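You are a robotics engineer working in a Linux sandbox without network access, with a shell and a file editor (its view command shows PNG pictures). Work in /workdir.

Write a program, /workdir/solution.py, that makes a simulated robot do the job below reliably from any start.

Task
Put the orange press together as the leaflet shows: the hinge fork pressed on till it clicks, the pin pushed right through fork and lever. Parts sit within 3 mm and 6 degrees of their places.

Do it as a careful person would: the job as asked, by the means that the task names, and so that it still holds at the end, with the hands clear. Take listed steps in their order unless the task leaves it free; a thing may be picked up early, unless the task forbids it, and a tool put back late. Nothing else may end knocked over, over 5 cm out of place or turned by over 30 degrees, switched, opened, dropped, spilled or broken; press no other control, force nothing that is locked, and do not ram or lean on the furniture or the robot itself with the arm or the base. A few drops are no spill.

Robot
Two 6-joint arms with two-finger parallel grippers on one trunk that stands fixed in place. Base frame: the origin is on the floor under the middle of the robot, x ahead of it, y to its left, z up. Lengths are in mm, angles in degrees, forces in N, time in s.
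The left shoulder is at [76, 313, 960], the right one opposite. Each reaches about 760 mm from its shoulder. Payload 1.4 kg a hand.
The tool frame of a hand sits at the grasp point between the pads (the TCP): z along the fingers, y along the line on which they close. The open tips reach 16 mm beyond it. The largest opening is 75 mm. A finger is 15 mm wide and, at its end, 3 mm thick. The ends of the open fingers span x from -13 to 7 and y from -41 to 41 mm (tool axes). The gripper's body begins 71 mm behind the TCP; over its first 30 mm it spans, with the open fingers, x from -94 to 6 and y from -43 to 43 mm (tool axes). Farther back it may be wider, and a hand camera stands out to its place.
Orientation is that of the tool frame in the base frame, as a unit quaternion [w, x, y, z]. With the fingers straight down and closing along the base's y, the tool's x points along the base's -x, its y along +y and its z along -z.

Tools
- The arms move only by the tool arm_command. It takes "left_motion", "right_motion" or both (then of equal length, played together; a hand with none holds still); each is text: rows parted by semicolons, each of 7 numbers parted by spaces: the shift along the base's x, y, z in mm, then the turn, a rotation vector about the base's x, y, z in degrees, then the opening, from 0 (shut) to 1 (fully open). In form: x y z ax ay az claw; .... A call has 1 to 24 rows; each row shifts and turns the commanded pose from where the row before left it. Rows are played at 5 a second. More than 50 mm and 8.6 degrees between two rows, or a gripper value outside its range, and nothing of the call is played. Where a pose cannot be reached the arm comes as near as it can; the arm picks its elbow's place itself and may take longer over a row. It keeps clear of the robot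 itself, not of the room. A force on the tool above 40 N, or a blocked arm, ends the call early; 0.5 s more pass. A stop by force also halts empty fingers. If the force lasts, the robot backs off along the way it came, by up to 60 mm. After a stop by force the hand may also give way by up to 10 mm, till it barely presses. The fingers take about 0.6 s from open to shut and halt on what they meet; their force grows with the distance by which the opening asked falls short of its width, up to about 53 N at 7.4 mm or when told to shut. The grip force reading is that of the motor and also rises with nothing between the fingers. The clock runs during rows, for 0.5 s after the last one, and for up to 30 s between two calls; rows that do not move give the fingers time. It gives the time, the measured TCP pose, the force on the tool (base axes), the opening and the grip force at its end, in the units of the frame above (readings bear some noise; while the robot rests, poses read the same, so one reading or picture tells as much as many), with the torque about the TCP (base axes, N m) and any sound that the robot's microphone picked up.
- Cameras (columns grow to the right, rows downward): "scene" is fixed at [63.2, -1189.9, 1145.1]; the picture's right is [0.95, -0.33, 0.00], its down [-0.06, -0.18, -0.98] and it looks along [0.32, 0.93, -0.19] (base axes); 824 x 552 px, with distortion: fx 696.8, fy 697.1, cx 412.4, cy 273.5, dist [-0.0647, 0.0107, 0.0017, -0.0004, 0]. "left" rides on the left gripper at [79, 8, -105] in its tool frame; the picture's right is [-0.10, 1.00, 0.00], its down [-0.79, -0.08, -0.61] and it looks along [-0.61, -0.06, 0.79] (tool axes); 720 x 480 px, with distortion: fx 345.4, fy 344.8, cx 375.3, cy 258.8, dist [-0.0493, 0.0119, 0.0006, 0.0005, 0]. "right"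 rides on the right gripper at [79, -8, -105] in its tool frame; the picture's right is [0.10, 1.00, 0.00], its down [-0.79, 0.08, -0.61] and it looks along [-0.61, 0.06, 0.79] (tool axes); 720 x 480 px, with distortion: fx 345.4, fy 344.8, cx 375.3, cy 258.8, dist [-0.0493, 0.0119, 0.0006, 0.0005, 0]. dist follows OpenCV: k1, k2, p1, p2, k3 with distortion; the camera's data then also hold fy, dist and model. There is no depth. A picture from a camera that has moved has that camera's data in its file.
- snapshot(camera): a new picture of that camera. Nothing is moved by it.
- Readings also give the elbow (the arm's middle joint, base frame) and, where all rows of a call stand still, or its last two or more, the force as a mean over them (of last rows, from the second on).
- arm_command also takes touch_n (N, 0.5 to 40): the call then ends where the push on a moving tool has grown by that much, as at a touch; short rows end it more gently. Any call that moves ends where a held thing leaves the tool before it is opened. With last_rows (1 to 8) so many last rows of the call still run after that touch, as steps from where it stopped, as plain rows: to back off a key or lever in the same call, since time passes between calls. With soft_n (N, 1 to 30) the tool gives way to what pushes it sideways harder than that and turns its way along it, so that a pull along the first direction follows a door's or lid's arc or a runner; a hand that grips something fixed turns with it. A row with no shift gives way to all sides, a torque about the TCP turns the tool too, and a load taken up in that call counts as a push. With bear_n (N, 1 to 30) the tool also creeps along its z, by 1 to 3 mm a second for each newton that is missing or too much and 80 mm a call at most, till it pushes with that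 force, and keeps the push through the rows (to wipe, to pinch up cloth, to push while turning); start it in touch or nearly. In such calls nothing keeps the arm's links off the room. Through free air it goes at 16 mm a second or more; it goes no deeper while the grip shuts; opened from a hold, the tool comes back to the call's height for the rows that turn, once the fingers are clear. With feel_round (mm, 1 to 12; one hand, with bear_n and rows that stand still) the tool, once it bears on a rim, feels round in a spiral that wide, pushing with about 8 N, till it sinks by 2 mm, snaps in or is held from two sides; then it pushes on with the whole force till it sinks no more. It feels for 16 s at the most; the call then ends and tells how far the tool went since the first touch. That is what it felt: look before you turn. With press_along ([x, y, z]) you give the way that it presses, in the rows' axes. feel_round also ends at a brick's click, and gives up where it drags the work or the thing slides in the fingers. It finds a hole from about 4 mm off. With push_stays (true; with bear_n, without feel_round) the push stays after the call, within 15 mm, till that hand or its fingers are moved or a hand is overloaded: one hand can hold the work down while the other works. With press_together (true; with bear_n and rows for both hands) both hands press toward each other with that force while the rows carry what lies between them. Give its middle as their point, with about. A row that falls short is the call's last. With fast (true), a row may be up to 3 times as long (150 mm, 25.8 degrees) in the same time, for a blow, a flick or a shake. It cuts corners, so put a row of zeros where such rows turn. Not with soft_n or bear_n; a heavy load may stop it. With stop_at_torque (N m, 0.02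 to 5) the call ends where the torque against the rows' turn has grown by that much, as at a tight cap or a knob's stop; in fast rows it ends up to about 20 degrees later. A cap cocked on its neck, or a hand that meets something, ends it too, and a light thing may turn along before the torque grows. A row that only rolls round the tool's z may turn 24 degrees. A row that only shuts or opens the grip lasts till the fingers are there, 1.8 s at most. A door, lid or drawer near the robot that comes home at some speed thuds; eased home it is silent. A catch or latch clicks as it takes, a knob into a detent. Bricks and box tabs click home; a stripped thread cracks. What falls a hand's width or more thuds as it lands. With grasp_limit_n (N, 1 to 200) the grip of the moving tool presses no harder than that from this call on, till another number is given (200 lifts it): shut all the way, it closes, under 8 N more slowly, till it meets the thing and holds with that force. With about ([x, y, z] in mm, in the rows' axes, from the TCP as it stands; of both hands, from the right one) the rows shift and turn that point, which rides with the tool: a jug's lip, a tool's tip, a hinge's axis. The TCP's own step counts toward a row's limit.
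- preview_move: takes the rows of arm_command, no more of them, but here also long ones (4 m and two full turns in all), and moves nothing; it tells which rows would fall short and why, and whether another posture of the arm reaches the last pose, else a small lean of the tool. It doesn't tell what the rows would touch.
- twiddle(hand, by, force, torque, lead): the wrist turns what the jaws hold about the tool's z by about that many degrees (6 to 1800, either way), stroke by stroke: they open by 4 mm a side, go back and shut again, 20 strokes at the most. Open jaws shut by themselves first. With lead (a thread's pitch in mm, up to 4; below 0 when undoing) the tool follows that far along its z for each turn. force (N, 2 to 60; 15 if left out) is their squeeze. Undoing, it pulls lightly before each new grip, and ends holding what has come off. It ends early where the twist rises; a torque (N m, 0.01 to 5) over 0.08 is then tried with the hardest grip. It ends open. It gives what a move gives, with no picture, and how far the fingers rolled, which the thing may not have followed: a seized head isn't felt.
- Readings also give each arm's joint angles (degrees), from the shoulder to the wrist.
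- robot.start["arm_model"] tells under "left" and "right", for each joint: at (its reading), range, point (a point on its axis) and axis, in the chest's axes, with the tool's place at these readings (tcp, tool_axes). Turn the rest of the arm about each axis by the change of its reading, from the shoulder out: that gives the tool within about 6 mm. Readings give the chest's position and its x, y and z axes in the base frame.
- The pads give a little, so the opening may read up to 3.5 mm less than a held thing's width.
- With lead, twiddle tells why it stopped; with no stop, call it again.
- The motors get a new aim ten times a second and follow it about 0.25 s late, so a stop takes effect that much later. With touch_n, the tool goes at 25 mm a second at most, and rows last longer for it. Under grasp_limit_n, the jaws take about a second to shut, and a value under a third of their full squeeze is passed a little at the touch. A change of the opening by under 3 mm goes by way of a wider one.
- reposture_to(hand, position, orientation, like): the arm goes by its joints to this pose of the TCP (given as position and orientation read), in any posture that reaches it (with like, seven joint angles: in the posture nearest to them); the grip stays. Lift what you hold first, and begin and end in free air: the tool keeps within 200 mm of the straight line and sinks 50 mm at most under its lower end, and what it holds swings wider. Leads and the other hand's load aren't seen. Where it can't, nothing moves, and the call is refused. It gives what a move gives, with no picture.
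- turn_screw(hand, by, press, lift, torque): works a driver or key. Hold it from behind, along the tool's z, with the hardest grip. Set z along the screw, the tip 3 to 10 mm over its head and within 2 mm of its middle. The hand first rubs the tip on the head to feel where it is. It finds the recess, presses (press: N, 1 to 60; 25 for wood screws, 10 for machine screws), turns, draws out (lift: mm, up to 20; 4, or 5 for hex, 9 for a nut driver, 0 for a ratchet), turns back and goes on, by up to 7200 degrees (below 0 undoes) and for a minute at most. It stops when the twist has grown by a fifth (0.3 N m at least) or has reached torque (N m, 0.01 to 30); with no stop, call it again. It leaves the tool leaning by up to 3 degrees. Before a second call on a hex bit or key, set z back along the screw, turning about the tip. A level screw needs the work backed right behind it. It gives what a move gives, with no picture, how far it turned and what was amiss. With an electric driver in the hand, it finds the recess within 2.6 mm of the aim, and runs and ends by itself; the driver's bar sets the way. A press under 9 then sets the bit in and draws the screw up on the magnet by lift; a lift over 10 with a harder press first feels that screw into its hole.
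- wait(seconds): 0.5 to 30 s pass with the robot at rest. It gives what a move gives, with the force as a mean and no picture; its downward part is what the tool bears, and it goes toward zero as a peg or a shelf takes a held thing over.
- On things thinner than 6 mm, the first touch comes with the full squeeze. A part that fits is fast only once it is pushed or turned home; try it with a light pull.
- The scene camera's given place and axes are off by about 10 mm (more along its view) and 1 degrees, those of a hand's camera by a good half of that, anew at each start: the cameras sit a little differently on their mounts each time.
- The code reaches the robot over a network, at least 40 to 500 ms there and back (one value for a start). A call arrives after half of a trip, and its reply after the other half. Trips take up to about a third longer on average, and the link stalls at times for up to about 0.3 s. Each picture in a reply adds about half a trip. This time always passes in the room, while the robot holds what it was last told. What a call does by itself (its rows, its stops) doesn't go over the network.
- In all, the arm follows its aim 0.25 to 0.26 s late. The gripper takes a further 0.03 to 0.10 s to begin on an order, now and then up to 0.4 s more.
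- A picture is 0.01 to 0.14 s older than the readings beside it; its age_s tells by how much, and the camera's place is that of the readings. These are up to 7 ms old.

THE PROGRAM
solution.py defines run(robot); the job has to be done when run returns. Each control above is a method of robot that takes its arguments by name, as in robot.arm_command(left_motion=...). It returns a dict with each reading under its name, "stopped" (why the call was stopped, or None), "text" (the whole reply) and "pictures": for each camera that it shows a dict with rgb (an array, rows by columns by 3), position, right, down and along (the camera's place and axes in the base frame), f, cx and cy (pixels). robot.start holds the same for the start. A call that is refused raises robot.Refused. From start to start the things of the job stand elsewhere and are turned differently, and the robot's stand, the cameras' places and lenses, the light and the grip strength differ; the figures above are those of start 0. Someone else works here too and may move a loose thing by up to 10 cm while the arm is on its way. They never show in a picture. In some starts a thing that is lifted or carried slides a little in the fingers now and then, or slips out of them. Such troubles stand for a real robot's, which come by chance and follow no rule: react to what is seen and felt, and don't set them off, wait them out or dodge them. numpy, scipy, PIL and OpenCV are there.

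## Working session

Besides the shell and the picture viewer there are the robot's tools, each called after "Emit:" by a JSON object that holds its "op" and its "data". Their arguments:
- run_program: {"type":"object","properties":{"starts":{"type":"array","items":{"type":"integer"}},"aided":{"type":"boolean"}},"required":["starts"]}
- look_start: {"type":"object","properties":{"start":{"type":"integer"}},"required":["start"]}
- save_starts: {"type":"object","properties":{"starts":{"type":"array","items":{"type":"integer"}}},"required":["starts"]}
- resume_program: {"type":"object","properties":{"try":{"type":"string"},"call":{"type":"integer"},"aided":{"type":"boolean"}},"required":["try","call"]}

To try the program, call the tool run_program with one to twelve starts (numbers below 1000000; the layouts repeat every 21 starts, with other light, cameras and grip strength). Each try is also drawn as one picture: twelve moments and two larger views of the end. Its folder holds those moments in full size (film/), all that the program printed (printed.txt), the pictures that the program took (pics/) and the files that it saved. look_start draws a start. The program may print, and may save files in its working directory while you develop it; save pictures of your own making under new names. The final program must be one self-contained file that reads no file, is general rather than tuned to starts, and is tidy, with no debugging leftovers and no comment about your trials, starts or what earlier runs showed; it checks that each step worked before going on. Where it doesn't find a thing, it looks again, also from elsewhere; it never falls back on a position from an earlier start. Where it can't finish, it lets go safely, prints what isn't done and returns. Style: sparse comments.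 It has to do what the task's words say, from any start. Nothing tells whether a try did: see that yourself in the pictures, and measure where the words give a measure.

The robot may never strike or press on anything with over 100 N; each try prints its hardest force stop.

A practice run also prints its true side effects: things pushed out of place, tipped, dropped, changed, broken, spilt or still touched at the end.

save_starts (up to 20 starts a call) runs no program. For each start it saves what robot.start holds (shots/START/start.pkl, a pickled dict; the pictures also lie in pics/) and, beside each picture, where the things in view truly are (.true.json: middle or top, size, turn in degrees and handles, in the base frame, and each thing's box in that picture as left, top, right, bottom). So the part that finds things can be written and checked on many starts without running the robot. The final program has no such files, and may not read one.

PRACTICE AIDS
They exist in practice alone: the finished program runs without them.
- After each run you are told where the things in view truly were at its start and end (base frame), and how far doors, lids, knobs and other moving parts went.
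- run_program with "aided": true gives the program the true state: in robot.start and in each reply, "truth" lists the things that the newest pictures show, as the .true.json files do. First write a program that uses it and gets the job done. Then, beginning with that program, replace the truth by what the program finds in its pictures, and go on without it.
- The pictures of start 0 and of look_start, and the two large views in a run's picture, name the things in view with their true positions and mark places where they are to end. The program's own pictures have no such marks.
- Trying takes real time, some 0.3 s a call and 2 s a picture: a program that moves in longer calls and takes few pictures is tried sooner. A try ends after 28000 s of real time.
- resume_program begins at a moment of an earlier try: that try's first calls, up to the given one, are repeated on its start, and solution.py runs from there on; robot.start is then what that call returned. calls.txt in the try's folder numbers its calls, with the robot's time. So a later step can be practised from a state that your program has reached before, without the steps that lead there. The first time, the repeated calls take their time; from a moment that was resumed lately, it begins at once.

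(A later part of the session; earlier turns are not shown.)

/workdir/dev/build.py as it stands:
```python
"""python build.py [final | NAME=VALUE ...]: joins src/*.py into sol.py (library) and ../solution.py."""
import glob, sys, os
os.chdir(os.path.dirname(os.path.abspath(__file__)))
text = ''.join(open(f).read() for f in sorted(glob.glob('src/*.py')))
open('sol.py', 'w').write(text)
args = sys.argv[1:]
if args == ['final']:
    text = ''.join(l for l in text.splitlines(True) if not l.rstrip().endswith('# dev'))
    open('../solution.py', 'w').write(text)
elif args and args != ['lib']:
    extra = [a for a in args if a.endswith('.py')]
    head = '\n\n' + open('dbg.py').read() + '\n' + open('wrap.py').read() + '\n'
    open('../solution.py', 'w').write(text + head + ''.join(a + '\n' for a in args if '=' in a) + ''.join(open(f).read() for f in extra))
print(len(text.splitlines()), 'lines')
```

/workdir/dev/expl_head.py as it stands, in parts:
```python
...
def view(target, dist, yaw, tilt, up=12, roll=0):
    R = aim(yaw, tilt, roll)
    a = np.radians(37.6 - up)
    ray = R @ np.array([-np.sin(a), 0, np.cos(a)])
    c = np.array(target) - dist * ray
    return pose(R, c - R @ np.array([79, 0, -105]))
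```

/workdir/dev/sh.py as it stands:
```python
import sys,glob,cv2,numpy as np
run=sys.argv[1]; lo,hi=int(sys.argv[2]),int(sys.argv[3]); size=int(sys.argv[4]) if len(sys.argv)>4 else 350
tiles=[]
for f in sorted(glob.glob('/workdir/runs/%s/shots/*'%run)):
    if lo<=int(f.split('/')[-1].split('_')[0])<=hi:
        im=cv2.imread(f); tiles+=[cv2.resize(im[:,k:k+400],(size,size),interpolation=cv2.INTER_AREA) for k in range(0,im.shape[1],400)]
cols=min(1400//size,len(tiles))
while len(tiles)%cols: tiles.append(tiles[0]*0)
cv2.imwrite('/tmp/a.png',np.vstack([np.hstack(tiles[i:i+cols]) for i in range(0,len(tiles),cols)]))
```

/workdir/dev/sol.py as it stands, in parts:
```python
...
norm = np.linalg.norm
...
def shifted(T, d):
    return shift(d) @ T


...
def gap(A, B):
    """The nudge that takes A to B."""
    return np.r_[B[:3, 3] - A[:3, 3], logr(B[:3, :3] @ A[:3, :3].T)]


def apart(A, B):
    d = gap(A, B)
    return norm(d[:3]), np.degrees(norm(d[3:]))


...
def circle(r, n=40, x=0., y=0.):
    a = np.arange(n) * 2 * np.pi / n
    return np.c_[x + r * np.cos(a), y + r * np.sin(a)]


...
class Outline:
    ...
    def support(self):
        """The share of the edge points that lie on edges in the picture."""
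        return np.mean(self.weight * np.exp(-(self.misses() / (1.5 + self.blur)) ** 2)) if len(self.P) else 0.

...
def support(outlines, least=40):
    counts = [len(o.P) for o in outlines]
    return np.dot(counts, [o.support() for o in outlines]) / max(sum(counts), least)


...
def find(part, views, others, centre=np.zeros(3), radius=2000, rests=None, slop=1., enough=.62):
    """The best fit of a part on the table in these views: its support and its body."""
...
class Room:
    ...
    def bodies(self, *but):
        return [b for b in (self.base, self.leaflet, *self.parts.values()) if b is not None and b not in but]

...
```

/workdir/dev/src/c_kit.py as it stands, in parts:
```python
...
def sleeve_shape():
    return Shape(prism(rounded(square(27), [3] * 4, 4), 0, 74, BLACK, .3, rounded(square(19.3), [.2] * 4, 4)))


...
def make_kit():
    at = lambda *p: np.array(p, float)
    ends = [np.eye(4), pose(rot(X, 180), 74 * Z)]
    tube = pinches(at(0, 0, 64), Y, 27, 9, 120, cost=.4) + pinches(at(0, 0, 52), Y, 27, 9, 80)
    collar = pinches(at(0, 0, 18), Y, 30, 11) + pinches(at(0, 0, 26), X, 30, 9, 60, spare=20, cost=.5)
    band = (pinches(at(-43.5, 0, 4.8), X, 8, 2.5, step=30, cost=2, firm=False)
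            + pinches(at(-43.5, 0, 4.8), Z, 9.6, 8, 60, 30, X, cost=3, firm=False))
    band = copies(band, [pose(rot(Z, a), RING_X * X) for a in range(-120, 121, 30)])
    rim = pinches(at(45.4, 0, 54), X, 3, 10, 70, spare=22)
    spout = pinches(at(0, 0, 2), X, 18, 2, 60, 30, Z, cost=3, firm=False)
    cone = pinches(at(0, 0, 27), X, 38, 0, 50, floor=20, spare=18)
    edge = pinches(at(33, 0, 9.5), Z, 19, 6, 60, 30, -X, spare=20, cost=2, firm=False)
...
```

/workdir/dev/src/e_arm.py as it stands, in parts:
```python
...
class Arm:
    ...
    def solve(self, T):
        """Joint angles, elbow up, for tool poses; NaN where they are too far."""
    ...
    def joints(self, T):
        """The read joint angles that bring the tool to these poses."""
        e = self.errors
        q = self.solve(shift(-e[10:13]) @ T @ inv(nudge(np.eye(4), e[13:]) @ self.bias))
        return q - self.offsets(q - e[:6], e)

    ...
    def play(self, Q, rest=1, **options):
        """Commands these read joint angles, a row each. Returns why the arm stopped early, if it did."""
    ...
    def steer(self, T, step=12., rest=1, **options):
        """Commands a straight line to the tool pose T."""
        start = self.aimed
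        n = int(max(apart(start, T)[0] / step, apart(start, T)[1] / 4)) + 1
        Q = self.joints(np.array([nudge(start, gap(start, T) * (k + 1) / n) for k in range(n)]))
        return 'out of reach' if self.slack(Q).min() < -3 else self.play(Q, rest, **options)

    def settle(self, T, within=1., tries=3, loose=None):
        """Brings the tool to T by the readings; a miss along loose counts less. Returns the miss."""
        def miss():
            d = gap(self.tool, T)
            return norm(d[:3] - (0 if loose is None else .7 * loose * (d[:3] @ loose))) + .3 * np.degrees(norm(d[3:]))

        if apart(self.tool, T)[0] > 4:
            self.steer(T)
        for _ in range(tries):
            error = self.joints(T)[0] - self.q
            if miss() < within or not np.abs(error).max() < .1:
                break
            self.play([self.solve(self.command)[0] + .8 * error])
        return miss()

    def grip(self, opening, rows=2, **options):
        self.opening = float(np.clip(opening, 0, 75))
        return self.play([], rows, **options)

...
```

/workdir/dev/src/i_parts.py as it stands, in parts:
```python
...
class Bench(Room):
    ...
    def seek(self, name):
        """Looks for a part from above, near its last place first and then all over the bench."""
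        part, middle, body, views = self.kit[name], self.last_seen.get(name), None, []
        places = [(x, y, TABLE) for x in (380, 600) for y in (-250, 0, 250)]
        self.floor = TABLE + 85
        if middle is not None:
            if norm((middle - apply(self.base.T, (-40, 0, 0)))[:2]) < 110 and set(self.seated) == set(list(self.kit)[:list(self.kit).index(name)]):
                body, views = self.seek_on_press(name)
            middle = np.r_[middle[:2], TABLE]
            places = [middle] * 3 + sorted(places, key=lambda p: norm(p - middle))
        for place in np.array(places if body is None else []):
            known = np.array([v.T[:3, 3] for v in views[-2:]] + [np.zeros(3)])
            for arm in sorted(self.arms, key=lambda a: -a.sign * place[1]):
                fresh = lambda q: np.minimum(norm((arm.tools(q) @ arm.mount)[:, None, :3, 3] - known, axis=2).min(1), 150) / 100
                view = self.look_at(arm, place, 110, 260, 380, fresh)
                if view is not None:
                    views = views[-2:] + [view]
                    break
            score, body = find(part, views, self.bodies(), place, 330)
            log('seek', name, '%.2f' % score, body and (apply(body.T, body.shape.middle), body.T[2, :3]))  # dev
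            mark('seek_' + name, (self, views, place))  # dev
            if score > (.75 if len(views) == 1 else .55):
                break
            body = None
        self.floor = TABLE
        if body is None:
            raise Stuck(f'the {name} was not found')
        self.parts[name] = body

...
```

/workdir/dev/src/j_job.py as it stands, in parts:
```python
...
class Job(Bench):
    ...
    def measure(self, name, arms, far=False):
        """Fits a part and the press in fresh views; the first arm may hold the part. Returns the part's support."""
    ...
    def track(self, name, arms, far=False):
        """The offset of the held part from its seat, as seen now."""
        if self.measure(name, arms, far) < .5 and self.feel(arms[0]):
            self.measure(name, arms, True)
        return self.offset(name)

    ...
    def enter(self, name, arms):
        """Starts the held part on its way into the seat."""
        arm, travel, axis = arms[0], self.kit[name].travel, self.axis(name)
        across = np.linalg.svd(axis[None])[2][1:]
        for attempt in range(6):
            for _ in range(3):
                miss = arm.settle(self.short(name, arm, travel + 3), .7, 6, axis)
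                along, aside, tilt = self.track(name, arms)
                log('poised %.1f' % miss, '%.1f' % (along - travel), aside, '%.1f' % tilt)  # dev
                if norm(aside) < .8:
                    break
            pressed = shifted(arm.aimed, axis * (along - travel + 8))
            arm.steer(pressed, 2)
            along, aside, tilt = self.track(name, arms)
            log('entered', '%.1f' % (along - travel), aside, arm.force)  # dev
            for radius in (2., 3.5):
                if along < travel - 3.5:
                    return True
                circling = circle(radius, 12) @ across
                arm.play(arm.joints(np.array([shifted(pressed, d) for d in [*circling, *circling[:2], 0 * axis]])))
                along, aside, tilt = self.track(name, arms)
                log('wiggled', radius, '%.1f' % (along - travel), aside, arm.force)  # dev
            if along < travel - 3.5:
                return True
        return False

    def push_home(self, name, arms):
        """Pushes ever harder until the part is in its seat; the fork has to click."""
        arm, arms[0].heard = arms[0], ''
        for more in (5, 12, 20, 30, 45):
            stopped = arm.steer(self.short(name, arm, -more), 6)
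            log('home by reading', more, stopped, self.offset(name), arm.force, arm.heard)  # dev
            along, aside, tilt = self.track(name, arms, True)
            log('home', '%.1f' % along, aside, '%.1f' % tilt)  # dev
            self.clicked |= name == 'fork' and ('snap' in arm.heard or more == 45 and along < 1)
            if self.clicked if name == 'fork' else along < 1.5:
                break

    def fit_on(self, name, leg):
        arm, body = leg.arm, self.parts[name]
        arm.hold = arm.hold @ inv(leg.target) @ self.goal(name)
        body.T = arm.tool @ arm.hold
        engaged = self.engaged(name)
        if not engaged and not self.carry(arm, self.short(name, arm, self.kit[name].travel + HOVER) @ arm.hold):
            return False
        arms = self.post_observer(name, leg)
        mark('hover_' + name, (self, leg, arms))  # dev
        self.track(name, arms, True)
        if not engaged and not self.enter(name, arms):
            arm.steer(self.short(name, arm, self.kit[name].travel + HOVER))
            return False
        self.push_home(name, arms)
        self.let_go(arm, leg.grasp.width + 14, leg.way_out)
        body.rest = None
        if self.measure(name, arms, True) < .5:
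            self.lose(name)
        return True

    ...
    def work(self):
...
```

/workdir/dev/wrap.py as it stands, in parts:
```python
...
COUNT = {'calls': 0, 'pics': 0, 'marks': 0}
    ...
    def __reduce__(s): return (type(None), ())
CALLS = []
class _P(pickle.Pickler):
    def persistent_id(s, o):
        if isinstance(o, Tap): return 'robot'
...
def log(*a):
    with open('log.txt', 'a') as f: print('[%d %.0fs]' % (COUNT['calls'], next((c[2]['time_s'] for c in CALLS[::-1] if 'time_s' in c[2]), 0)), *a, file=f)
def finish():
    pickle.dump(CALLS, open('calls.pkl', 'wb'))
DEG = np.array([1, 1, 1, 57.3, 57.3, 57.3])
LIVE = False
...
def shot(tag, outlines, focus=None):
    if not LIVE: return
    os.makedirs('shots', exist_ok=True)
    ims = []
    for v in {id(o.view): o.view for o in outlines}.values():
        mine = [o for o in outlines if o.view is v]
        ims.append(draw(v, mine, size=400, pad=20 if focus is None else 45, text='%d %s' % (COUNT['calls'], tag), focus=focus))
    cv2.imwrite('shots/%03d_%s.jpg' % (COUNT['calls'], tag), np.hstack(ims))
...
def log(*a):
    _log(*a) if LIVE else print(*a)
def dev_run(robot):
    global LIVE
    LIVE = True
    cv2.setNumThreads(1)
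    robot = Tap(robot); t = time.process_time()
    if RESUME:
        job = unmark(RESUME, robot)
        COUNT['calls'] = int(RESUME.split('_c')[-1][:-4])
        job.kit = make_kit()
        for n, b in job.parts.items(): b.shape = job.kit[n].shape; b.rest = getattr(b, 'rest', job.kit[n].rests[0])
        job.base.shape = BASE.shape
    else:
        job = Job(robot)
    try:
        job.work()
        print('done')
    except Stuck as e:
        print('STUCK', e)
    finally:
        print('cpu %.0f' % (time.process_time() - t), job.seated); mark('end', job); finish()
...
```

```bash
cd /workdir/dev; for s in 2 7; do echo; sed -n '/leg sleeve/,$p' ../runs/015_start$s/log.txt | cut -c1-200 | head -48; done; python sh.py 015_start2 55 100 280
```

```text
[45 121s] leg sleeve right hops 1 cost 2.5 grasp [ 0.   3.7 58. ] [ 1. -0.  0.] [-0.  -0.6 -0.8] 0.0 0.0
[47 140s] respot sleeve 0.68 [-0.4  1.2  1.5 -0.2 -0.1 -0.3]
[47 140s] take miss [-36.4  -0.4 -40.9  -0.2   0.4  -0.1]
[53 147s] respot sleeve 0.66 [-2.2  2.2  0.9  0.8  1.1 -0.4]
[53 147s] take miss [-1.1  1.1  1.5 -0.2 -1.6 -0.1]
[56 150s] respot sleeve 0.69 [ 0.9 -1.5 -0.1 -0.1 -0.1 -0.2]
[56 150s] take miss [ 2.2  0.6 -0.7 -0.1 -0.1  0.1]
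[57 152s] gripped 26.2 51.1
[59 154s] feel 0.53 [-0.5  0.1  0.7 -0.1  0.  -0. ]
[59 154s] feel 0.53 [-0.6  0.1  0.8 -0.2  0.1 -0. ]
[59 154s] feel 0.53 [-0.5  0.2  0.7 -0.1  0.1  0. ]
[59 154s] feel 0.49 [-2.8  0.   0.8 -0.2  4.9  0.2]
[62 161s] feel 0.77 [ 0.   0.1  0.   1.2 -0.2  0.5]
[65 166s] measure 0.97/106 0.76/155 0.90/183 0.53/52 [-0.7  0.8 -1.3] [-0.1  1.4  1.1]
[73 174s] measure 0.96/99 0.77/156 0.91/169 0.38/55 [0.1 0.2 0. ] [0.  0.3 0.1]
[73 174s] poised 0.5 2.2 [ 0.5  0.5 -0. ] 0.7
[76 177s] measure 0.94/113 0.77/155 0.91/165 0.44/57 [-0.1 -0.5 -0.3] [0.  0.  0.3]
[76 177s] entered -6.4 [ 1.   0.9 -0. ] [-0.5  0.3 -0.3]
[77 183s] home by reading 5 None (-0.2808499389225289, array([-0.4, -0.7,  0. ]), 0.2424144934715344) [-1.6  0.2  2.5] 
[79 183s] measure 0.83/246 0.50/125 0.99/68 0.15/27 [ 2.  -0.2  2. ] [-0.   0.2  0.2]
[80 183s] feel 0.55 [-0.2 -0.   0.1 -0.1  0.4 -0.2]
[80 183s] feel 0.56 [-0.3  0.1  0.1 -0.   0.5 -0.3]
[80 183s] feel 0.38 [ 2.2 -0.   1.  -0.5 -4.5 -0.4]
[80 183s] feel 0.40 [ 3.8  0.   2.1 -0.4 -7.5 -0.7]
[83 186s] measure 0.84/244 0.54/109 0.99/67 0.17/27 [0.3 0.2 0.7] [0.  0.1 0.1]
[83 186s] home 0.2 [-0.3  0.2 -0. ] 2.1
[88 192s] measure 0.91/197 0.54/155 0.99/70 0.38/66 [-0.  -0.6 -0.9] [-0.1  0.2 -0.4]
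[92 202s] on press sleeve 2 0.37
[92 202s] on press sleeve 1 0.37
[92 202s] on press sleeve 0 0.42
[95 212s] seek sleeve 0.49 (array([ 297. , -280.1,  753.4]), array([1., 0., 0.]))
[97 218s] seek sleeve 0.48 (array([ 298.8, -229.8,  753.5]), array([ 1., -0.,  0.]))
[100 229s] seek sleeve 0.48 (array([ 298.8, -229.8,  753.5]), array([ 1., -0.,  0.]))
[102 236s] seek sleeve 0.45 (array([310.2, 139.4, 753.5]), array([ 1.,  0., -0.]))
[104 241s] seek sleeve 0.33 (array([ 300.6, -284.2,  753.6]), array([ 1., -0.,  0.]))
[106 246s] seek sleeve 0.43 (array([ 290.2, -198.6,  777.1]), array([ 0., -0.,  1.]))
[108 252s] seek sleeve 0.41 (array([ 290.7, -399.2,  753.5]), array([ 1.,  0., -0.]))
[110 258s] seek sleeve 0.49 (array([920. , 168.5, 753.5]), array([ 1.,  0., -0.]))
[112 263s] seek sleeve 0.36 (array([310.9, 294.7, 753.6]), array([ 1., -0.,  0.]))

[45 114s] leg sleeve right hops 1 cost 3.6 grasp [-3.7  0.  58. ] [0. 1. 0.] [ 0.6  0.  -0.8] 0.0 0.0
[47 131s] respot sleeve 0.85 [ 0.9  1.8  0.7 -0.4  0.3 -0.5]
[47 131s] take miss [-32.7  -0.6 -44.5  -0.2  -0.5  -0.6]
[51 135s] respot sleeve 0.80 [ 0.5 -0.5  0.2 -0.  -0.  -2.8]
[51 135s] take miss [-0.1  0.5  0.2 -2.   0.  -2.2]
[52 137s] gripped 26.1 52.9
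[54 139s] feel 0.85 [-0.1  0.1  1.4  0.9  2.3  0.4]
[56 145s] feel 0.81 [-0.5 -0.1  0.5  0.9  0.   1. ]
[60 152s] measure 0.97/123 0.76/134 0.97/212 0.55/45 [-0.4 -0.3 -0.8] [0.7 1.3 0.1]
[65 156s] measure 0.96/125 0.78/132 0.98/201 0.45/48 [-0.8  0.9 -0.4] [0.  0.1 0.2]
[65 156s] poised 0.4 2.8 [ 1.6 -0.8  0. ] 0.3
[70 160s] measure 0.93/124 0.78/132 0.98/200 0.50/47 [-0.1  0.5  0.1] [ 0.1  0.1 -0.1]
[70 160s] poised 0.6 2.2 [ 0.2 -0.1  0. ] 0.2
[73 163s] measure 0.92/109 0.78/130 0.98/198 0.53/48 [ 0.2 -0.4 -0. ] [-0.   0.2  0. ]
[73 163s] entered 0.9 [-2.8 -1.3  0. ] [0.8 1.1 1.7]
[76 167s] measure 0.95/109 0.81/132 0.97/198 0.48/48 [ 0.1 -0.1  0.2] [ 0.  -0.   0.1]
[76 167s] wiggled 2.0 1.1 [-4.  -1.8  0. ] [2.  0.8 1.6]
[79 171s] measure 0.96/107 0.82/132 0.97/200 0.48/48 [ 0.3 -0.2  0.1] [-0.  -0.1  0.1]
[79 171s] wiggled 3.5 1.2 [-4.6 -1.8  0. ] [0.9 0.3 0.9]
[87 178s] measure 0.93/150 0.78/134 0.97/199 0.46/47 [ 0.3  0.2 -0.4] [ 0.   0.  -0.1]
[87 178s] poised 0.4 2.2 [ 0.3 -0.3  0. ] 0.3
[90 180s] measure 0.93/155 0.80/133 0.96/199 0.50/48 [-0.1  0.4  0.2] [-0.   0.  -0.1]
[90 180s] entered -1.0 [ 1. -0.  0.] [-0.2  1.6  3.5]
[93 185s] measure 0.93/156 0.80/132 0.96/199 0.48/48 [-0.2 -0.4  0. ] [-0.   0.   0.1]
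[93 185s] wiggled 2.0 -1.1 [1.4 0.1 0. ] [-0.7  0.7  0.9]
[96 189s] measure 0.90/160 0.83/134 0.96/197 0.47/48 [-0.3  0.2 -0. ] [ 0.1 -0.1  0.1]
[96 189s] wiggled 3.5 -2.3 [1.7 0.8 0. ] [0.4 1.1 1.7]
[102 194s] measure 0.93/148 0.76/124 0.97/201 0.53/47 [ 0.2 -0.1  0.2] [-0.  -0.  -0.1]
[102 194s] poised 0.5 3.9 [-0.5 -0.1  0. ] 2.6
[105 196s] measure 0.96/138 0.78/133 0.98/199 0.45/47 [ 0.3 -0.4  0.2] [-0.   0.  -0.1]
[105 196s] entered 1.3 [-4.  -1.7  0. ] [2.4 1.3 2.8]
[108 200s] measure 0.96/137 0.79/133 0.96/198 0.51/47 [ 0.5 -0.1 -0.2] [ 0.  0. -0.]
[108 200s] wiggled 2.0 1.3 [-4.6 -1.7  0. ] [ 0.3 -0.2  1.1]
[111 205s] measure 0.90/125 0.80/130 0.97/199 0.53/48 [-0.2  0.4  0. ] [ 0.   0.1 -0. ]
[111 205s] wiggled 3.5 1.2 [-4.9 -2.7  0. ] [0.9 0.  2.2]
[118 210s] measure 0.90/138 0.80/132 0.97/200 0.44/47 [ 0.3 -0.8 -0.1] [-0.   0.  -0.1]
[118 210s] poised 0.6 2.3 [0.2 1.5 0. ] 0.9
[126 217s] measure 0.94/145 0.75/134 0.97/203 0.50/46 [-0.3  0.4 -0. ] [ 0.  -0.1 -0.1]
[126 217s] poised 1.2 6.4 [ 0.5 -0.8  0. ] 0.5
[129 218s] measure 0.93/148 0.76/133 0.97/203 0.46/46 [-0.1  0.4  0.2] [-0.2  0.   0.3]
[129 218s] poised 0.7 4.8 [ 0.7 -0.8  0. ] 0.2
[132 221s] measure 0.92/142 0.77/133 0.97/198 0.48/48 [-0.3 -0.  -0.1] [-0.1 -0.1  0.2]
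[132 221s] entered 0.1 [-0.1 -1.4  0. ] [-0.6  0.4  3.7]
[135 226s] measure 0.93/152 0.77/133 0.96/198 0.47/48 [-0.1  0.1  0. ] [-0.  -0.1 -0. ]
[135 226s] wiggled 2.0 -0.2 [ 0.4 -1.5  0. ] [-0.4 -0.3  3.2]
[138 230s] measure 0.93/145 0.77/134 0.97/198 0.47/48 [ 0.1 -0.2 -0.1] [-0.  -0.1 -0.1]
[138 230s] wiggled 3.5 -0.2 [ 0.4 -1.6  0. ] [-0.3  0.2  4.4]
[146 236s] measure 0.93/154 0.81/133 0.96/199 0.49/48 [-0.1  0.4 -0.4] [0.1 0.  0.2]
```

View /tmp/a.png

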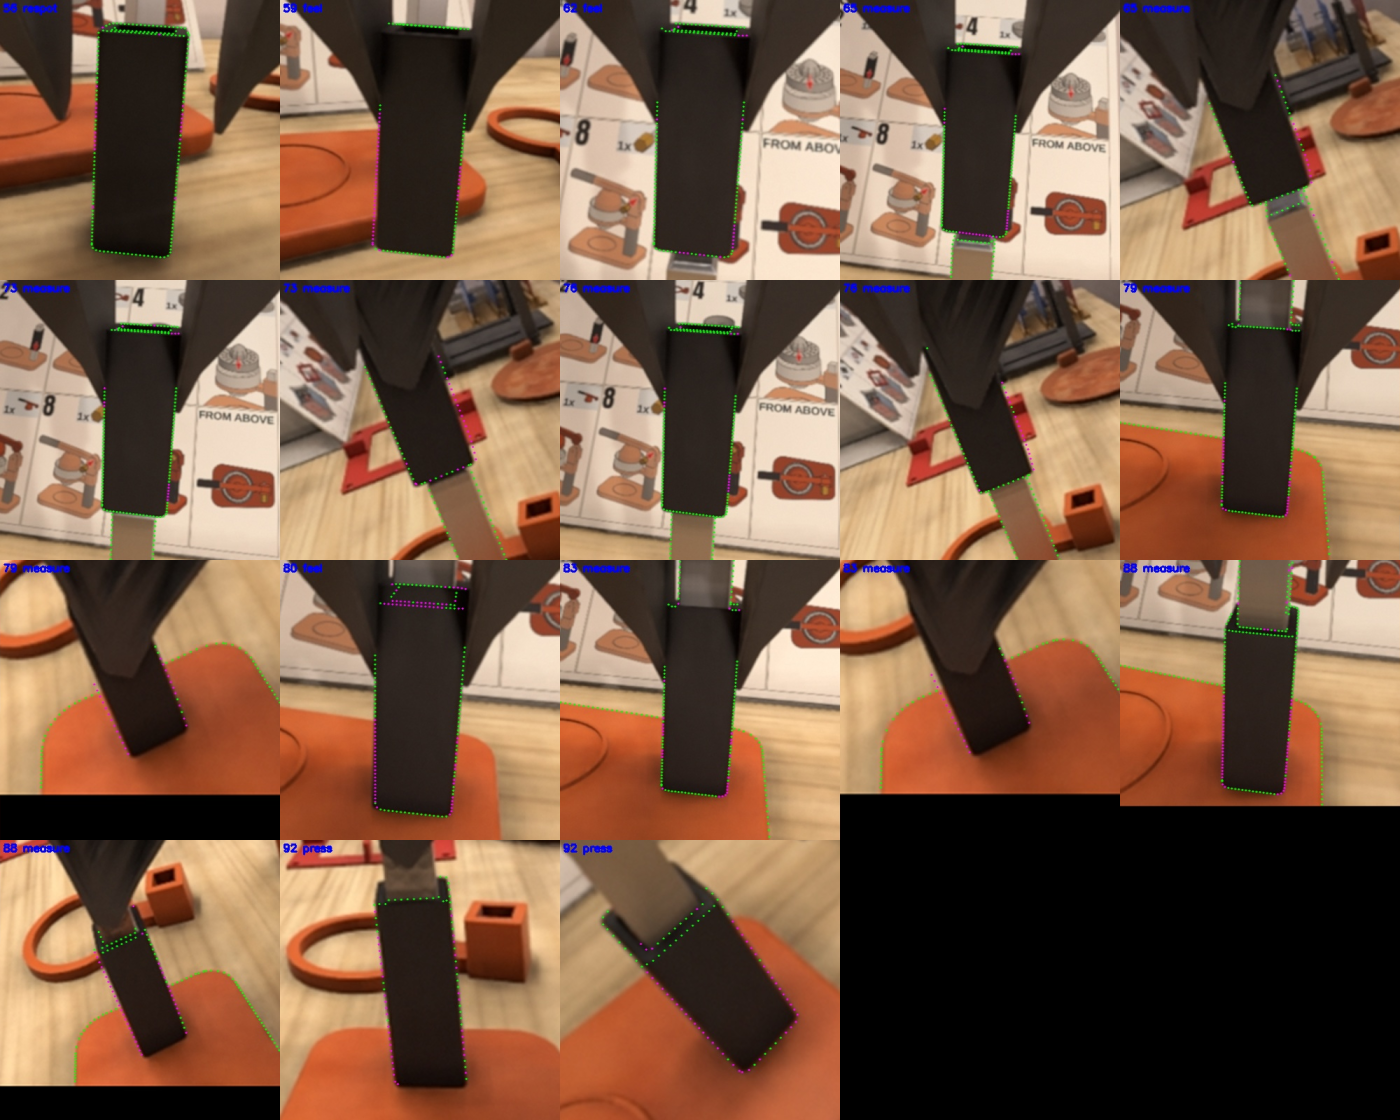

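```bash
cd /workdir/dev; tail -12 ../runs/015_start7/log.txt | cut -c1-200; python - <<'E'
s=open('wrap.py').read()
s=s.replace('''    os.makedirs('shots', exist_ok=True)
''','''    os.makedirs('shots', exist_ok=True)
    names = {id(p.shape): n for n, p in JOB.kit.items()}
    FITS.append((COUNT['calls'], tag, [dict(name=names.get(id(o.body.shape), 'base'), T=o.body.T, rest=o.body.rest, cam=o.view.T, source=o.view.source[1], white=o.view.white,
        picture={**o.view.picture, 'rgb': None}, support=o.support(), **{k: getattr(o, k) for k in 'edge t rim P out inner outer blur'.split()}) for o in outlines]))
''').replace("CALLS = []\n","CALLS = []\nFITS = []\n").replace("    pickle.dump(CALLS, open('calls.pkl', 'wb'))\n","    pickle.dump(CALLS, open('calls.pkl', 'wb')); pickle.dump(FITS, open('fits.pkl', 'wb'))\n")
s=s.replace("    global LIVE\n","    global LIVE, JOB\n").replace("    try:\n        job.work()","    JOB = job\n    try:\n        job.work()")
open('wrap.py','w').write(s)

s=open('src/e_arm.py').read()
i=s.index('    def settle('); j=s.index('    def grip(')
s=s[:i]+'''    def settle(self, T, within=1., tries=3, way=None):
        """Brings the tool to T by the readings and returns the miss. With a way, each try ends in a run-up along it,
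        so that the joints' friction does not bend a move that goes on that way."""
        def miss():
            d = gap(self.tool, T)
            return norm(d[:3] - (0 if way is None else .7 * way * (d[:3] @ way))) + .3 * np.degrees(norm(d[3:]))

        goal = self.joints(T)[0]
        back = np.zeros((1, 6)) if way is None else np.outer([1, 1, .5, 0], self.joints(shifted(T, -12 * way))[0] - goal)
        if not np.isfinite(back + goal).all():
            return np.inf
        if apart(self.tool, T)[0] > 4:
            self.steer(T) if way is None else self.play(goal + back)
        for _ in range(tries):
            error = goal - self.q
            if miss() < within or np.abs(error).max() > .1:
                break
            self.play(self.solve(self.command)[0] + .8 * error + back)
        return miss()

'''+s[j:]
open('src/e_arm.py','w').write(s)

s=open('src/j_job.py').read()
i=s.index('            pressed = shifted'); j=s.index('    def push_home')
s=s[:i]+'''            poised = shifted(arm.aimed, axis * (along - travel))
            for depth, radius in ((8, 0), (13, 4), (16, 7)):
                pressed = shifted(poised, axis * depth)
                if radius:
                    ring = circle(radius, 10) @ across
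                    arm.play(arm.joints(np.array([shifted(pressed, d) for d in [*ring, *ring[:2], 0 * axis]])))
                else:
                    arm.steer(pressed, 2)
                along, aside, tilt = self.track(name, arms)
                log('entered', radius, '%.1f' % (along - travel), aside, '%.1f' % tilt, arm.force)  # dev
                if along < travel - 4:
                    return True
                if norm(aside) > 2.5:
                    break
        return False

'''+s[j:]
s=s.replace("if self.measure(name, arms, True) < .5:\n            self.lose","if self.measure(name, arms, True) < .3:\n            self.lose")
open('src/j_job.py','w').write(s)
s=open('src/i_parts.py').read()
s=s.replace("            score, body = find(part, views, self.bodies(), place, 330)\n","            score, body = find(part, views, self.bodies(), place, 330) if views else (0, None)\n")
open('src/i_parts.py','w').write(s)
E
sed -i 's/rounded(square(27), \[3\] \* 4, 4)/rounded(square(26.2), [3] * 4, 4)/; s/Y, 27, 9/Y, 26.5, 9/g' src/c_kit.py; python build.py dev
```

```text
[174 262s] feel 0.03 [ 8.   0.1  5.5 -0.6 -7.7  0.9]
[174 262s] feel 0.10 [-14.7  -0.1 -13.    1.6 -87.8  -0.3]
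[174 262s] feel 0.05 [-17.7  -0.  -13.5   0.5 -53.1  -0.3]
[175 264s] wiggled 2.0 -33.2 [9.3 8.9 0. ] [ 0.9  1.3 -0.5]
[176 268s] home by reading 5 None (93.07890104255011, array([6.5, 5.2, 0. ]), 4.622756264894123) [-10.   -2.1  11.5] 
[178 268s] measure 0.35/96 0.14/65 0.72/191 0.04/41 [ 3.8 -2.   3. ] [-2.7  1.5  0.1]
[179 268s] feel 0.00 [ 0.  -0.   0.   0.   0.1 -0. ]
[179 268s] feel 0.00 [ 1.8  0.2  0.  -0.  -2.6  0.4]
[179 268s] feel 0.00 [ 1.6  0.2  0.  -0.  -2.4  0.4]
[179 268s] feel 0.00 [ 1.5  0.1 -0.  -0.  -2.2  0.4]
[180 270s] home -709.1 [ 461.8 1036.3    0. ] 7.0
[183 271s] measure 0.00/0 0.00/0 0.13/118 0.18/5 [0. 0. 0.] [ 0.2 -0.  -0. ]
1799 lines
```

Emit:
{"op": "run_program", "data": {"starts": [2,5,7,8]}}

```text
start 2: the program ran to its end; ended at 862 s after 335 calls; force stops 0; side effects: none; picture: runs/016_start2/film.png
truly, at the start (base frame, mm): column sleeve middle [468.0, -69.0, 777.0], turned 153.0 degrees; ring bracket middle [584.0, -239.0, 757.0], turned 166.0 degrees; juice funnel middle [690.0, 259.0, 771.0], turned 174.0 degrees; cone strainer middle [477.0, 318.0, 765.0], turned -19.0 degrees; press lever middle [447.0, 126.0, 774.0], turned 179.0 degrees; hinge pin middle [433.0, -142.0, 749.0], turned 18.0 degrees; hinge fork middle [420.0, -221.0, 768.0], turned 73.0 degrees; clay griddle middle [440.0, -530.0, 755.0], turned -70.0 degrees; banana leaf tamale middle [240.0, 716.0, 760.0], turned 2.0 degrees; corn husk tamale middle [310.0, 716.0, 760.0], turned 1.0 degrees; banana leaf tamale middle [378.0, 716.0, 760.0], turned 2.0 degrees; corn husk tamale middle [450.0, 716.0, 760.0], turned -1.0 degrees; tamale tray middle [345.0, 780.0, 746.0], turned 0.0 degrees; brazier base middle [491.0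, -735.0, 799.0], turned -90.0 degrees; pot frame middle [625.0, -510.0, 750.0], turned -90.0 degrees; banana leaf tamale middle [313.0, 846.0, 760.0], turned -2.0 degrees
truly, at the end (base frame, mm): column sleeve middle [565.0, -110.0, 793.0], turned 90.0 degrees; ring bracket middle [515.0, -244.0, 757.0], turned 166.0 degrees; juice funnel middle [690.0, 259.0, 771.0], turned 174.0 degrees; cone strainer middle [477.0, 318.0, 765.0], turned -19.0 degrees; press lever middle [447.0, 126.0, 774.0], turned 179.0 degrees; hinge pin middle [433.0, -142.0, 749.0], turned 18.0 degrees; hinge fork middle [420.0, -221.0, 768.0], turned 73.0 degrees; orange press base middle [565.0, -48.0, 812.0], turned -90.0 degrees; clay griddle middle [440.0, -530.0, 755.0], turned -70.0 degrees; pot frame middle [625.0, -510.0, 750.0], turned -90.0 degrees; corn husk tamale middle [310.0, 716.0, 760.0], turned 1.0 degrees; banana leaf tamale middle [240.0, 716.0, 760.0], turned 2.0 degrees; banana leaf tamale middle [378.0, 716.0, 760.0], turned 2.0 degrees; orange press leaflet middle [787.0, -26.0, 873.0], turned -90.0 degrees; corn husk tamale middle [450.0, 716.0, 760.0], turned -1.0 degrees; tamale tray middle [345.0, 780.0, 746.0], turned 0.0 degrees
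STUCK the ring could not be fitted
cpu 314 ['sleeve']

start 5: the program ran to its end; ended at 1137 s after 497 calls; force stops 0; side effects: none; picture: runs/016_start5/film.png
truly, at the start (base frame, mm): column sleeve middle [380.0, -131.0, 777.0], turned -165.0 degrees; ring bracket middle [593.0, -295.0, 757.0], turned 114.0 degrees; juice funnel middle [665.0, 327.0, 771.0], turned -37.0 degrees; cone strainer middle [414.0, 269.0, 765.0], turned -69.0 degrees; press lever middle [508.0, 154.0, 774.0], turned -179.0 degrees; hinge pin middle [435.0, -95.0, 749.0], turned 174.0 degrees; hinge fork middle [421.0, -284.0, 768.0], turned -178.0 degrees; clay griddle middle [440.0, -530.0, 755.0], turned -70.0 degrees; orange press base middle [565.0, -48.0, 812.0], turned -90.0 degrees; brazier base middle [491.0, -735.0, 799.0], turned -90.0 degrees; pot frame middle [625.0, -510.0, 750.0], turned -90.0 degrees
truly, at the end (base frame, mm): column sleeve middle [565.0, -110.0, 793.0], turned 89.0 degrees; ring bracket middle [565.0, -54.0, 846.0], turned -90.0 degrees; juice funnel middle [565.0, -30.0, 835.0], turned -28.0 degrees; cone strainer middle [565.0, -30.0, 866.0], turned -159.0 degrees; press lever middle [508.0, 154.0, 774.0], turned -179.0 degrees; hinge pin middle [435.0, -95.0, 749.0], turned 174.0 degrees; orange press base middle [565.0, -48.0, 812.0], turned -90.0 degrees; orange press leaflet middle [795.0, -30.0, 873.0], turned -95.0 degrees
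STUCK the lever could not be fitted
cpu 407 ['sleeve', 'ring', 'funnel', 'strainer', 'fork']

start 7: the program ran to its end; ended at 573 s after 338 calls; force stops 0; side effects: op lever is still touched; picture: runs/016_start7/film.png
truly, at the start (base frame, mm): column sleeve middle [357.0, -220.0, 777.0], turned 67.0 degrees; ring bracket middle [485.0, -284.0, 757.0], turned 26.0 degrees; juice funnel middle [614.0, 317.0, 771.0], turned 163.0 degrees; cone strainer middle [459.0, 308.0, 765.0], turned 71.0 degrees; press lever middle [477.0, 166.0, 774.0], turned -172.0 degrees; hinge pin middle [395.0, -107.0, 749.0], turned -173.0 degrees; hinge fork middle [359.0, -322.0, 768.0], turned -41.0 degrees; orange press base middle [565.0, 2.0, 812.0], turned -90.0 degrees; banana leaf tamale middle [240.0, 766.0, 760.0], turned 2.0 degrees; corn husk tamale middle [310.0, 766.0, 760.0], turned 1.0 degrees; banana leaf tamale middle [378.0, 766.0, 760.0], turned 2.0 degrees; clay griddle middle [440.0, -480.0, 755.0], turned -70.0 degrees; corn husk tamale middle [450.0, 766.0, 760.0], turned -1.0 degrees
truly, at the end (base frame, mm): column sleeve middle [565.0, -61.0, 793.0], turned 0.0 degrees; ring bracket middle [565.0, -4.0, 846.0], turned -90.0 degrees; juice funnel middle [564.0, 20.0, 835.0], turned 169.0 degrees; cone strainer middle [563.0, 21.0, 866.0], turned -20.0 degrees; press lever middle [503.0, 174.0, 840.0], turned -170.0 degrees; hinge pin middle [395.0, -107.0, 749.0], turned -173.0 degrees; hinge fork middle [565.0, -63.0, 894.0], turned -89.0 degrees; orange press base middle [565.0, 2.0, 812.0], turned -90.0 degrees; orange press leaflet middle [781.0, 24.0, 873.0], turned -90.0 degrees; clay griddle middle [440.0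, -480.0, 755.0], turned -70.0 degrees; brazier base middle [491.0, -685.0, 799.0], turned -90.0 degrees; pot frame middle [625.0, -460.0, 750.0], turned -90.0 degrees
STUCK there is no way to carry the lever
cpu 111 ['sleeve', 'ring', 'funnel', 'strainer', 'fork']

start 8: the program ran to its end; ended at 1221 s after 611 calls; force stops 0; side effects: none; picture: runs/016_start8/film.png
truly, at the start (base frame, mm): column sleeve middle [584.0, -155.0, 777.0], turned -58.0 degrees; ring bracket middle [452.0, -255.0, 757.0], turned 77.0 degrees; juice funnel middle [577.0, 364.0, 771.0], turned 52.0 degrees; cone strainer middle [364.0, 299.0, 765.0], turned -98.0 degrees; press lever middle [450.0, 193.0, 774.0], turned 1.0 degrees; hinge pin middle [354.0, -131.0, 749.0], turned 158.0 degrees; hinge fork middle [320.0, -313.0, 768.0], turned 105.0 degrees; clay griddle middle [390.0, -480.0, 755.0], turned -70.0 degrees; brazier base middle [441.0, -685.0, 799.0], turned -90.0 degrees; pot frame middle [575.0, -460.0, 750.0], turned -90.0 degrees; corn husk tamale middle [260.0, 766.0, 760.0], turned 1.0 degrees; banana leaf tamale middle [190.0, 766.0, 760.0], turned 2.0 degrees; banana leaf tamale middle [328.0, 766.0, 760.0], turned 2.0 degrees; corn husk tamale middle [400.0, 766.0, 760.0], turned -1.0 degrees
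truly, at the end (base frame, mm): column sleeve middle [515.0, -60.0, 793.0], turned -91.0 degrees; ring bracket middle [515.0, -4.0, 846.0], turned -90.0 degrees; juice funnel middle [299.0, -38.0, 828.0], turned 175.0 degrees; press lever middle [293.0, -42.0, 769.0], turned 13.0 degrees; hinge pin middle [354.0, -131.0, 749.0], turned 158.0 degrees; hinge fork middle [515.0, -63.0, 894.0], turned -90.0 degrees; orange press leaflet middle [735.0, -74.0, 873.0], turned -87.0 degrees; orange press base middle [515.0, 2.0, 812.0], turned -90.0 degrees; pot frame middle [575.0, -460.0, 750.0], turned -90.0 degrees
STUCK the lever cannot be reached
cpu 247 ['sleeve', 'ring', 'funnel', 'strainer', 'fork']
```

```bash
cd /workdir/dev; sed -n '/leg ring/,$p' ../runs/016_start2/log.txt | cut -c1-150 | head -14; echo; for s in 5 7 8; do echo == $s; grep -E "poised|entered|home [0-9-]|seat\?|DROP|put back|leg" ../runs/016_start$s/log.txt | sed '/leg lever/q' | sed -E 's/grasp.*//; s/^\[([0-9]+) [0-9]+s\]/\1/; s/ +/ /g' | awk 'length<90' | grep -v "seat? [a-z]* [0-9][0-9]" | tr '\n' ';' | cut -c1-2600; echo; done
```

```text
[134 257s] leg ring right hops 2 cost 7.4 grasp [-1.  0. 23.] [-0. -1. -0.] [ 0.  0. -1.] 0.0 0.0
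[138 273s] respot ring 0.11 [18.9  2.1 -1.2  0.2  0.1 -0.4]
[138 273s]   search 0.33 [ -47.8    7.3   17.    -8.5 -116.2  115. ]
[141 284s] seek ring 0.93 (array([ 506.9, -256.6,  759.7]), array([0., 0., 1.]))
[141 284s] seat? ring -86.5 [108.4 119.8   0. ] 104.4
[141 284s] leg ring right hops 1 cost 4.6 grasp [ 2.4  0.  22.5] [-0. -1. -0.] [-0.6  0.  -0.8] 0.0 0.0
[143 295s] respot ring 0.98 [-0.8  2.7 -2.4 -0.3  0.1 -0.5]
[143 295s] take miss [-37.   -5.1 -42.   -0.6   0.4  -0.2]
[148 300s] respot ring 0.05 [-48.4   1.4  -0.2   0.6  -0.1   0.2]
[148 300s]   search 0.30 [  34.8 -158.3   35.7 -122.8  122.4   15.2]
[151 316s] seek ring 0.92 (array([ 506.1, -254.9,  757.6]), array([0., 0., 1.]))
[151 316s] seat? ring -88.6 [109.2 118.2   0. ] 104.3
[151 316s] leg ring right hops 1 cost 4.6 grasp [ 2.4  0.  22.5] [-0. -1. -0.] [-0.6  0.  -0.8] 0.0 0.0
[153 325s] respot ring 0.98 [ 0.2  1.3 -0.3 -0.2 -0.1 -0.5]

== 5
47 seat? sleeve -15.2 [185.2 19.9 0. ] 14.7;47 leg sleeve right hops 1 cost 2.6 ;75 poised 0.5 3.1 [-2.7 -0. 0. ] 1.0;80 poised 0.4 4.3 [ 0.6 -0.6 0. ] 1.1;85 poised 0.1 2.8 [ 0.5 -1. 0. ] 0.4;88 entered 0 -1.3 [-0.1 -0.9 0. ] 0.7 [ 0.4 -0.2 1.9];91 entered 4 -12.2 [ 0.9 -0.4 0. ] 0.3 [ 0.9 -0.4 0.4];98 home 0.7 [ 1.7 -0. 0. ] 2.1;103 seat? sleeve 0.0 [ 0.1 -0. 0. ] 0.3;103 seat? ring -88.2 [ -2.7 134.8 0. ] 156.3;103 leg ring right hops 2 cost 7.8 ;125 seat? ring -88.2 [ 15.7 195.9 0. ] 29.3;125 leg ring right hops 1 cost 2.3 ;146 poised 0.3 2.9 [ 0.2 -0.3 0. ] 0.3;149 entered 0 -6.8 [ 0. -0.2 0. ] 0.3 [ 0.2 0.1 -0.6];152 home 1.1 [0.8 0.1 0. ] 0.2;157 seat? ring 1.4 [-0.1 0.1 0. ] 1.1;157 seat? funnel -57.8 [-102.1 -359. 6.7] 1.2;157 leg funnel left hops 1 cost 0.9 ;178 poised 0.2 3.0 [-0.8 0.3 -0. ] 0.3;180 poised 0.6 2.9 [-0.9 0.4 -0. ] 0.5;182 poised 0.5 2.8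 [-0.9 0.5 -0. ] 0.5;185 entered 0 -5.9 [-1.2 -0.4 0. ] 0.7 [-1.2 -0.6 -1.2];188 home 0.7 [ 0.4 -0.9 0. ] 0.2;193 seat? funnel 0.4 [ 0.4 -0.8 0. ] 0.4;193 seat? strainer -100.4 [ 148.5 -300. 0. ] 0.4;193 leg strainer left hops 1 cost 1.8 ;216 poised 0.5 3.4 [0.3 0.2 0. ] 0.1;219 entered 0 -5.6 [-0.1 0.6 0. ] 0.1 [ 3.6 -2.6 -0.3];222 home 0.3 [-1. 1.6 0. ] 0.5;227 seat? strainer -0.2 [-0.5 2.1 0. ] 1.6;227 seat? fork -124.4 [143.5 172.9 0. ] 87.4;227 leg fork right hops 1 cost 2.7 ;255 poised 0.5 4.4 [ 0.6 -1.1 0. ] 0.3;261 poised 0.7 2.5 [ 1.1 -1. 0. ] 0.3;265 poised 0.5 3.4 [-0.2 0.2 0. ] 0.4;268 entered 0 -6.9 [-0.1 0.3 0. ] 0.7 [ 0. 0.3 -0.6];271 home 1.2 [ 1.3 -0.2 0. ] 1.1;274 home -0.4 [0.1 0.4 0. ] 0.6;279 seat? fork -0.4 [-0.2 0.4 0. ] 0.9;279 seat? lever -119.9 [ 146.4 -266.7 0.4] 88.7;279 leg lever right hops 1 cost 4.7 ;

== 7
45 seat? sleeve -14.4 [209.1 158.7 0. ] 23.6;45 leg sleeve right hops 1 cost 3.7 ;59 seat? sleeve -14.3 [211.7 167.2 0. ] 13.5;59 leg sleeve right hops 1 cost 3.2 ;62 seat? sleeve -14.4 [209.5 158.3 0. ] 24.9;62 leg sleeve right hops 1 cost 3.8 ;86 poised 0.6 3.1 [ 0.3 -0.4 0. ] 0.2;89 entered 0 -5.7 [ 0.6 -0.5 0. ] 0.1 [0.7 0.1 0.2];96 home 1.4 [-0. 0.5 0. ] 3.6;101 seat? sleeve 0.4 [0.6 0.7 0. ] 1.5;101 seat? ring -87.2 [ 33. 200.7 0. ] 116.1;101 leg ring right hops 2 cost 7.7 ;123 seat? ring -88.4 [ 20. 190.6 0. ] 1.0;123 leg ring right hops 1 cost 2.7 ;146 poised 0.7 2.1 [ 1.7 -1.4 0. ] 0.6;154 poised 0.8 2.1 [0.3 2. 0. ] 0.3;157 poised 0.6 3.1 [-0.5 0.8 0. ] 0.1;160 entered 0 -1.9 [-0.6 0.5 0. ] 0.5 [-3.9 -3.4 0.8];163 entered 4 -14.6 [ 0.1 -0. 0. ] 0.3 [ 1.4 0.6 -1.3];166 home 1.5 [ 0.7 -0. 0. ] 0.7;171 seat? ring 2.0 [0.4 0.4 0. ] 1.3;171 seat? funnel -58.1 [ -52.7 -300.7 6.6] 1.3;171 leg funnel left hops 1 cost 0.5 ;200 poised 0.6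 2.7 [-0.8 -0.7 0. ] 0.1;207 poised 0.6 1.4 [ 0. -0.6 0. ] 0.2;210 entered 0 -7.9 [ 0.1 -0.7 0. ] 0.1 [ 0.4 -0.5 -1.5];213 home 0.5 [ 0.9 -0.4 0. ] 0.4;218 seat? funnel 0.4 [ 0.7 -0.2 0. ] 0.5;218 seat? strainer -100.9 [ 101.6 -289.3 0. ] 0.1;218 leg strainer left hops 1 cost 1.4 ;243 poised 0.5 1.9 [-0.9 -0. 0. ] 0.3;248 poised 0.4 3.0 [-0.5 0.9 0. ] 0.2;254 poised 0.4 2.4 [-0.2 0. 0. ] 0.1;257 entered 0 -7.7 [ 0.8 -0.5 0. ] 0.1 [-0.3 0.3 -1.7];260 home 0.6 [-1.3 1.4 0. ] 0.2;265 seat? strainer 0.8 [0.1 2.2 0. ] 1.8;265 seat? fork -125.4 [211. 258.8 0. ] 48.6;265 leg fork right hops 1 cost 4.0 ;287 poised 0.3 2.9 [ 1. -1.6 0. ] 0.3;295 poised 1.0 2.7 [0.3 1.9 0. ] 0.4;300 poised 0.5 2.7 [1. 0.5 0. ] 0.2;303 entered 0 -1.0 [1.3 0.2 0. ] 0.2 [-0.7 -0.6 1. ];306 entered 4 -1.6 [1.8 0.1 0. ] 0.5 [-0.5 0. 2.8];309 entered 7 -17.6 [1.8 0.6 0. ] 0.3 [ 4.1 2.2 -1.5];312 home 0.7 [1.9 0.8 0. ] 0.3;315 home 0.2 [1.8 1.1 0. ] 1.0;320 seat? fork -0.2 [0.5 0.6 0. ] 1.1;320 seat? lever -122.7 [ 176.5 -216. -4.4] 83.1;320 leg lever left hops 1 cost 4.0 ;

== 8
46 seat? sleeve -14.1 [-64. 97.4 0. ] 32.3;46 leg sleeve right hops 1 cost 2.2 ;74 poised 0.6 2.7 [ 1.2 0. -0. ] 0.6;79 poised 0.3 2.4 [ 0.9 -0.2 -0. ] 0.1;82 poised 0.4 2.9 [ 1.3 -0.1 -0. ] 0.3;85 entered 0 -5.8 [ 0.3 -0.3 -0. ] 0.2 [ 1.3 -0.4 -0.2];92 home 3.1 [ 0.1 -0.1 -0. ] 0.6;97 home 0.3 [-0.9 -0.2 -0. ] 0.4;102 seat? sleeve 0.5 [-0.4 -0.8 -0. ] 0.9;102 seat? ring -87.5 [ 54.5 139.3 0. ] 166.6;102 leg ring right hops 1 cost 3.6 ;109 seat? ring -86.6 [ 57.4 193. 0. ] 167.8;109 leg ring right hops 1 cost 2.7 ;134 poised 0.7 4.0 [-1.1 -0.1 -0. ] 0.7;142 poised 1.2 1.3 [-1. -0.6 -0. ] 0.5;150 poised 1.2 0.1 [ 0.6 0.5 -0. ] 0.3;153 entered 0 -7.8 [ 1.1 -0.8 -0. ] 0.9 [ 2.1 0.1 -1.1];156 home 1.0 [ 0.8 0.3 -0. ] 0.5;161 seat? ring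 1.1 [ 0.4 0.2 -0. ] 1.1;161 seat? funnel -55.4 [ 236.8 -526.4 8.6] 1.0;161 leg funnel left hops 1 cost 0.2 ;173 seat? funnel -57.7 [ -61.6 -350.2 6.9] 1.9;173 leg funnel left hops 1 cost 0.2 ;197 poised 2.5 -2.1 [ 1.8 0. -0. ] 0.7;206 poised 1.3 0.3 [-0.4 -0.7 0. ] 0.2;213 poised 0.6 4.8 [-1.1 -1. 0. ] 0.1;216 entered 0 -11.4 [-1.1 -1.4 0. ] 0.1 [ 0.5 -0.4 -0.2];219 home 0.2 [-0.7 -0.5 0. ] 0.7;224 seat? funnel 0.4 [-0.6 -0.4 0. ] 0.7;224 seat? strainer -102.9 [ 144.6 -283.4 0. ] 0.2;224 leg strainer left hops 1 cost 1.4 ;247 poised 0.4 2.4 [ 0.2 1.1 -0. ] 0.1;250 poised 0.5 2.1 [-0.2 0.9 -0. ] 0.1;253 poised 0.5 2.9 [-0.2 -0.2 -0. ] 0.0;256 entered 0 -6.2 [ 0.3 -0.5 -0. ] 0.1 [ 0.8 0.2 -1.2];259 home 1.1 [-0.9 -0.1 -0. ] 0.5;264 seat? strainer 0.7 [-0.6 -0. -0. ] 1.3;264 seat? fork -125.5 [200.8 251.1 0. ] 165.7;264 leg fork right hops 1 cost 3.1 ;292 poised 2.3 7.3 [-0.5 0.3 -0. ] 0.4;295 entered 0 -11.8 [ 0.2 0.7 -0. ] 0.2 [ 1.8 0.8 -0.7];298 home 0.7 [ 0.2 0.9 -0. ] 1.1;303 seat? fork 0.5 [-0.2 0.5 -0. ] 0.9;303 seat? lever -118.6 [ -28.6 -255.7 2.3] 90.8;303 leg lever left hops 1 cost 2.2 ;
```

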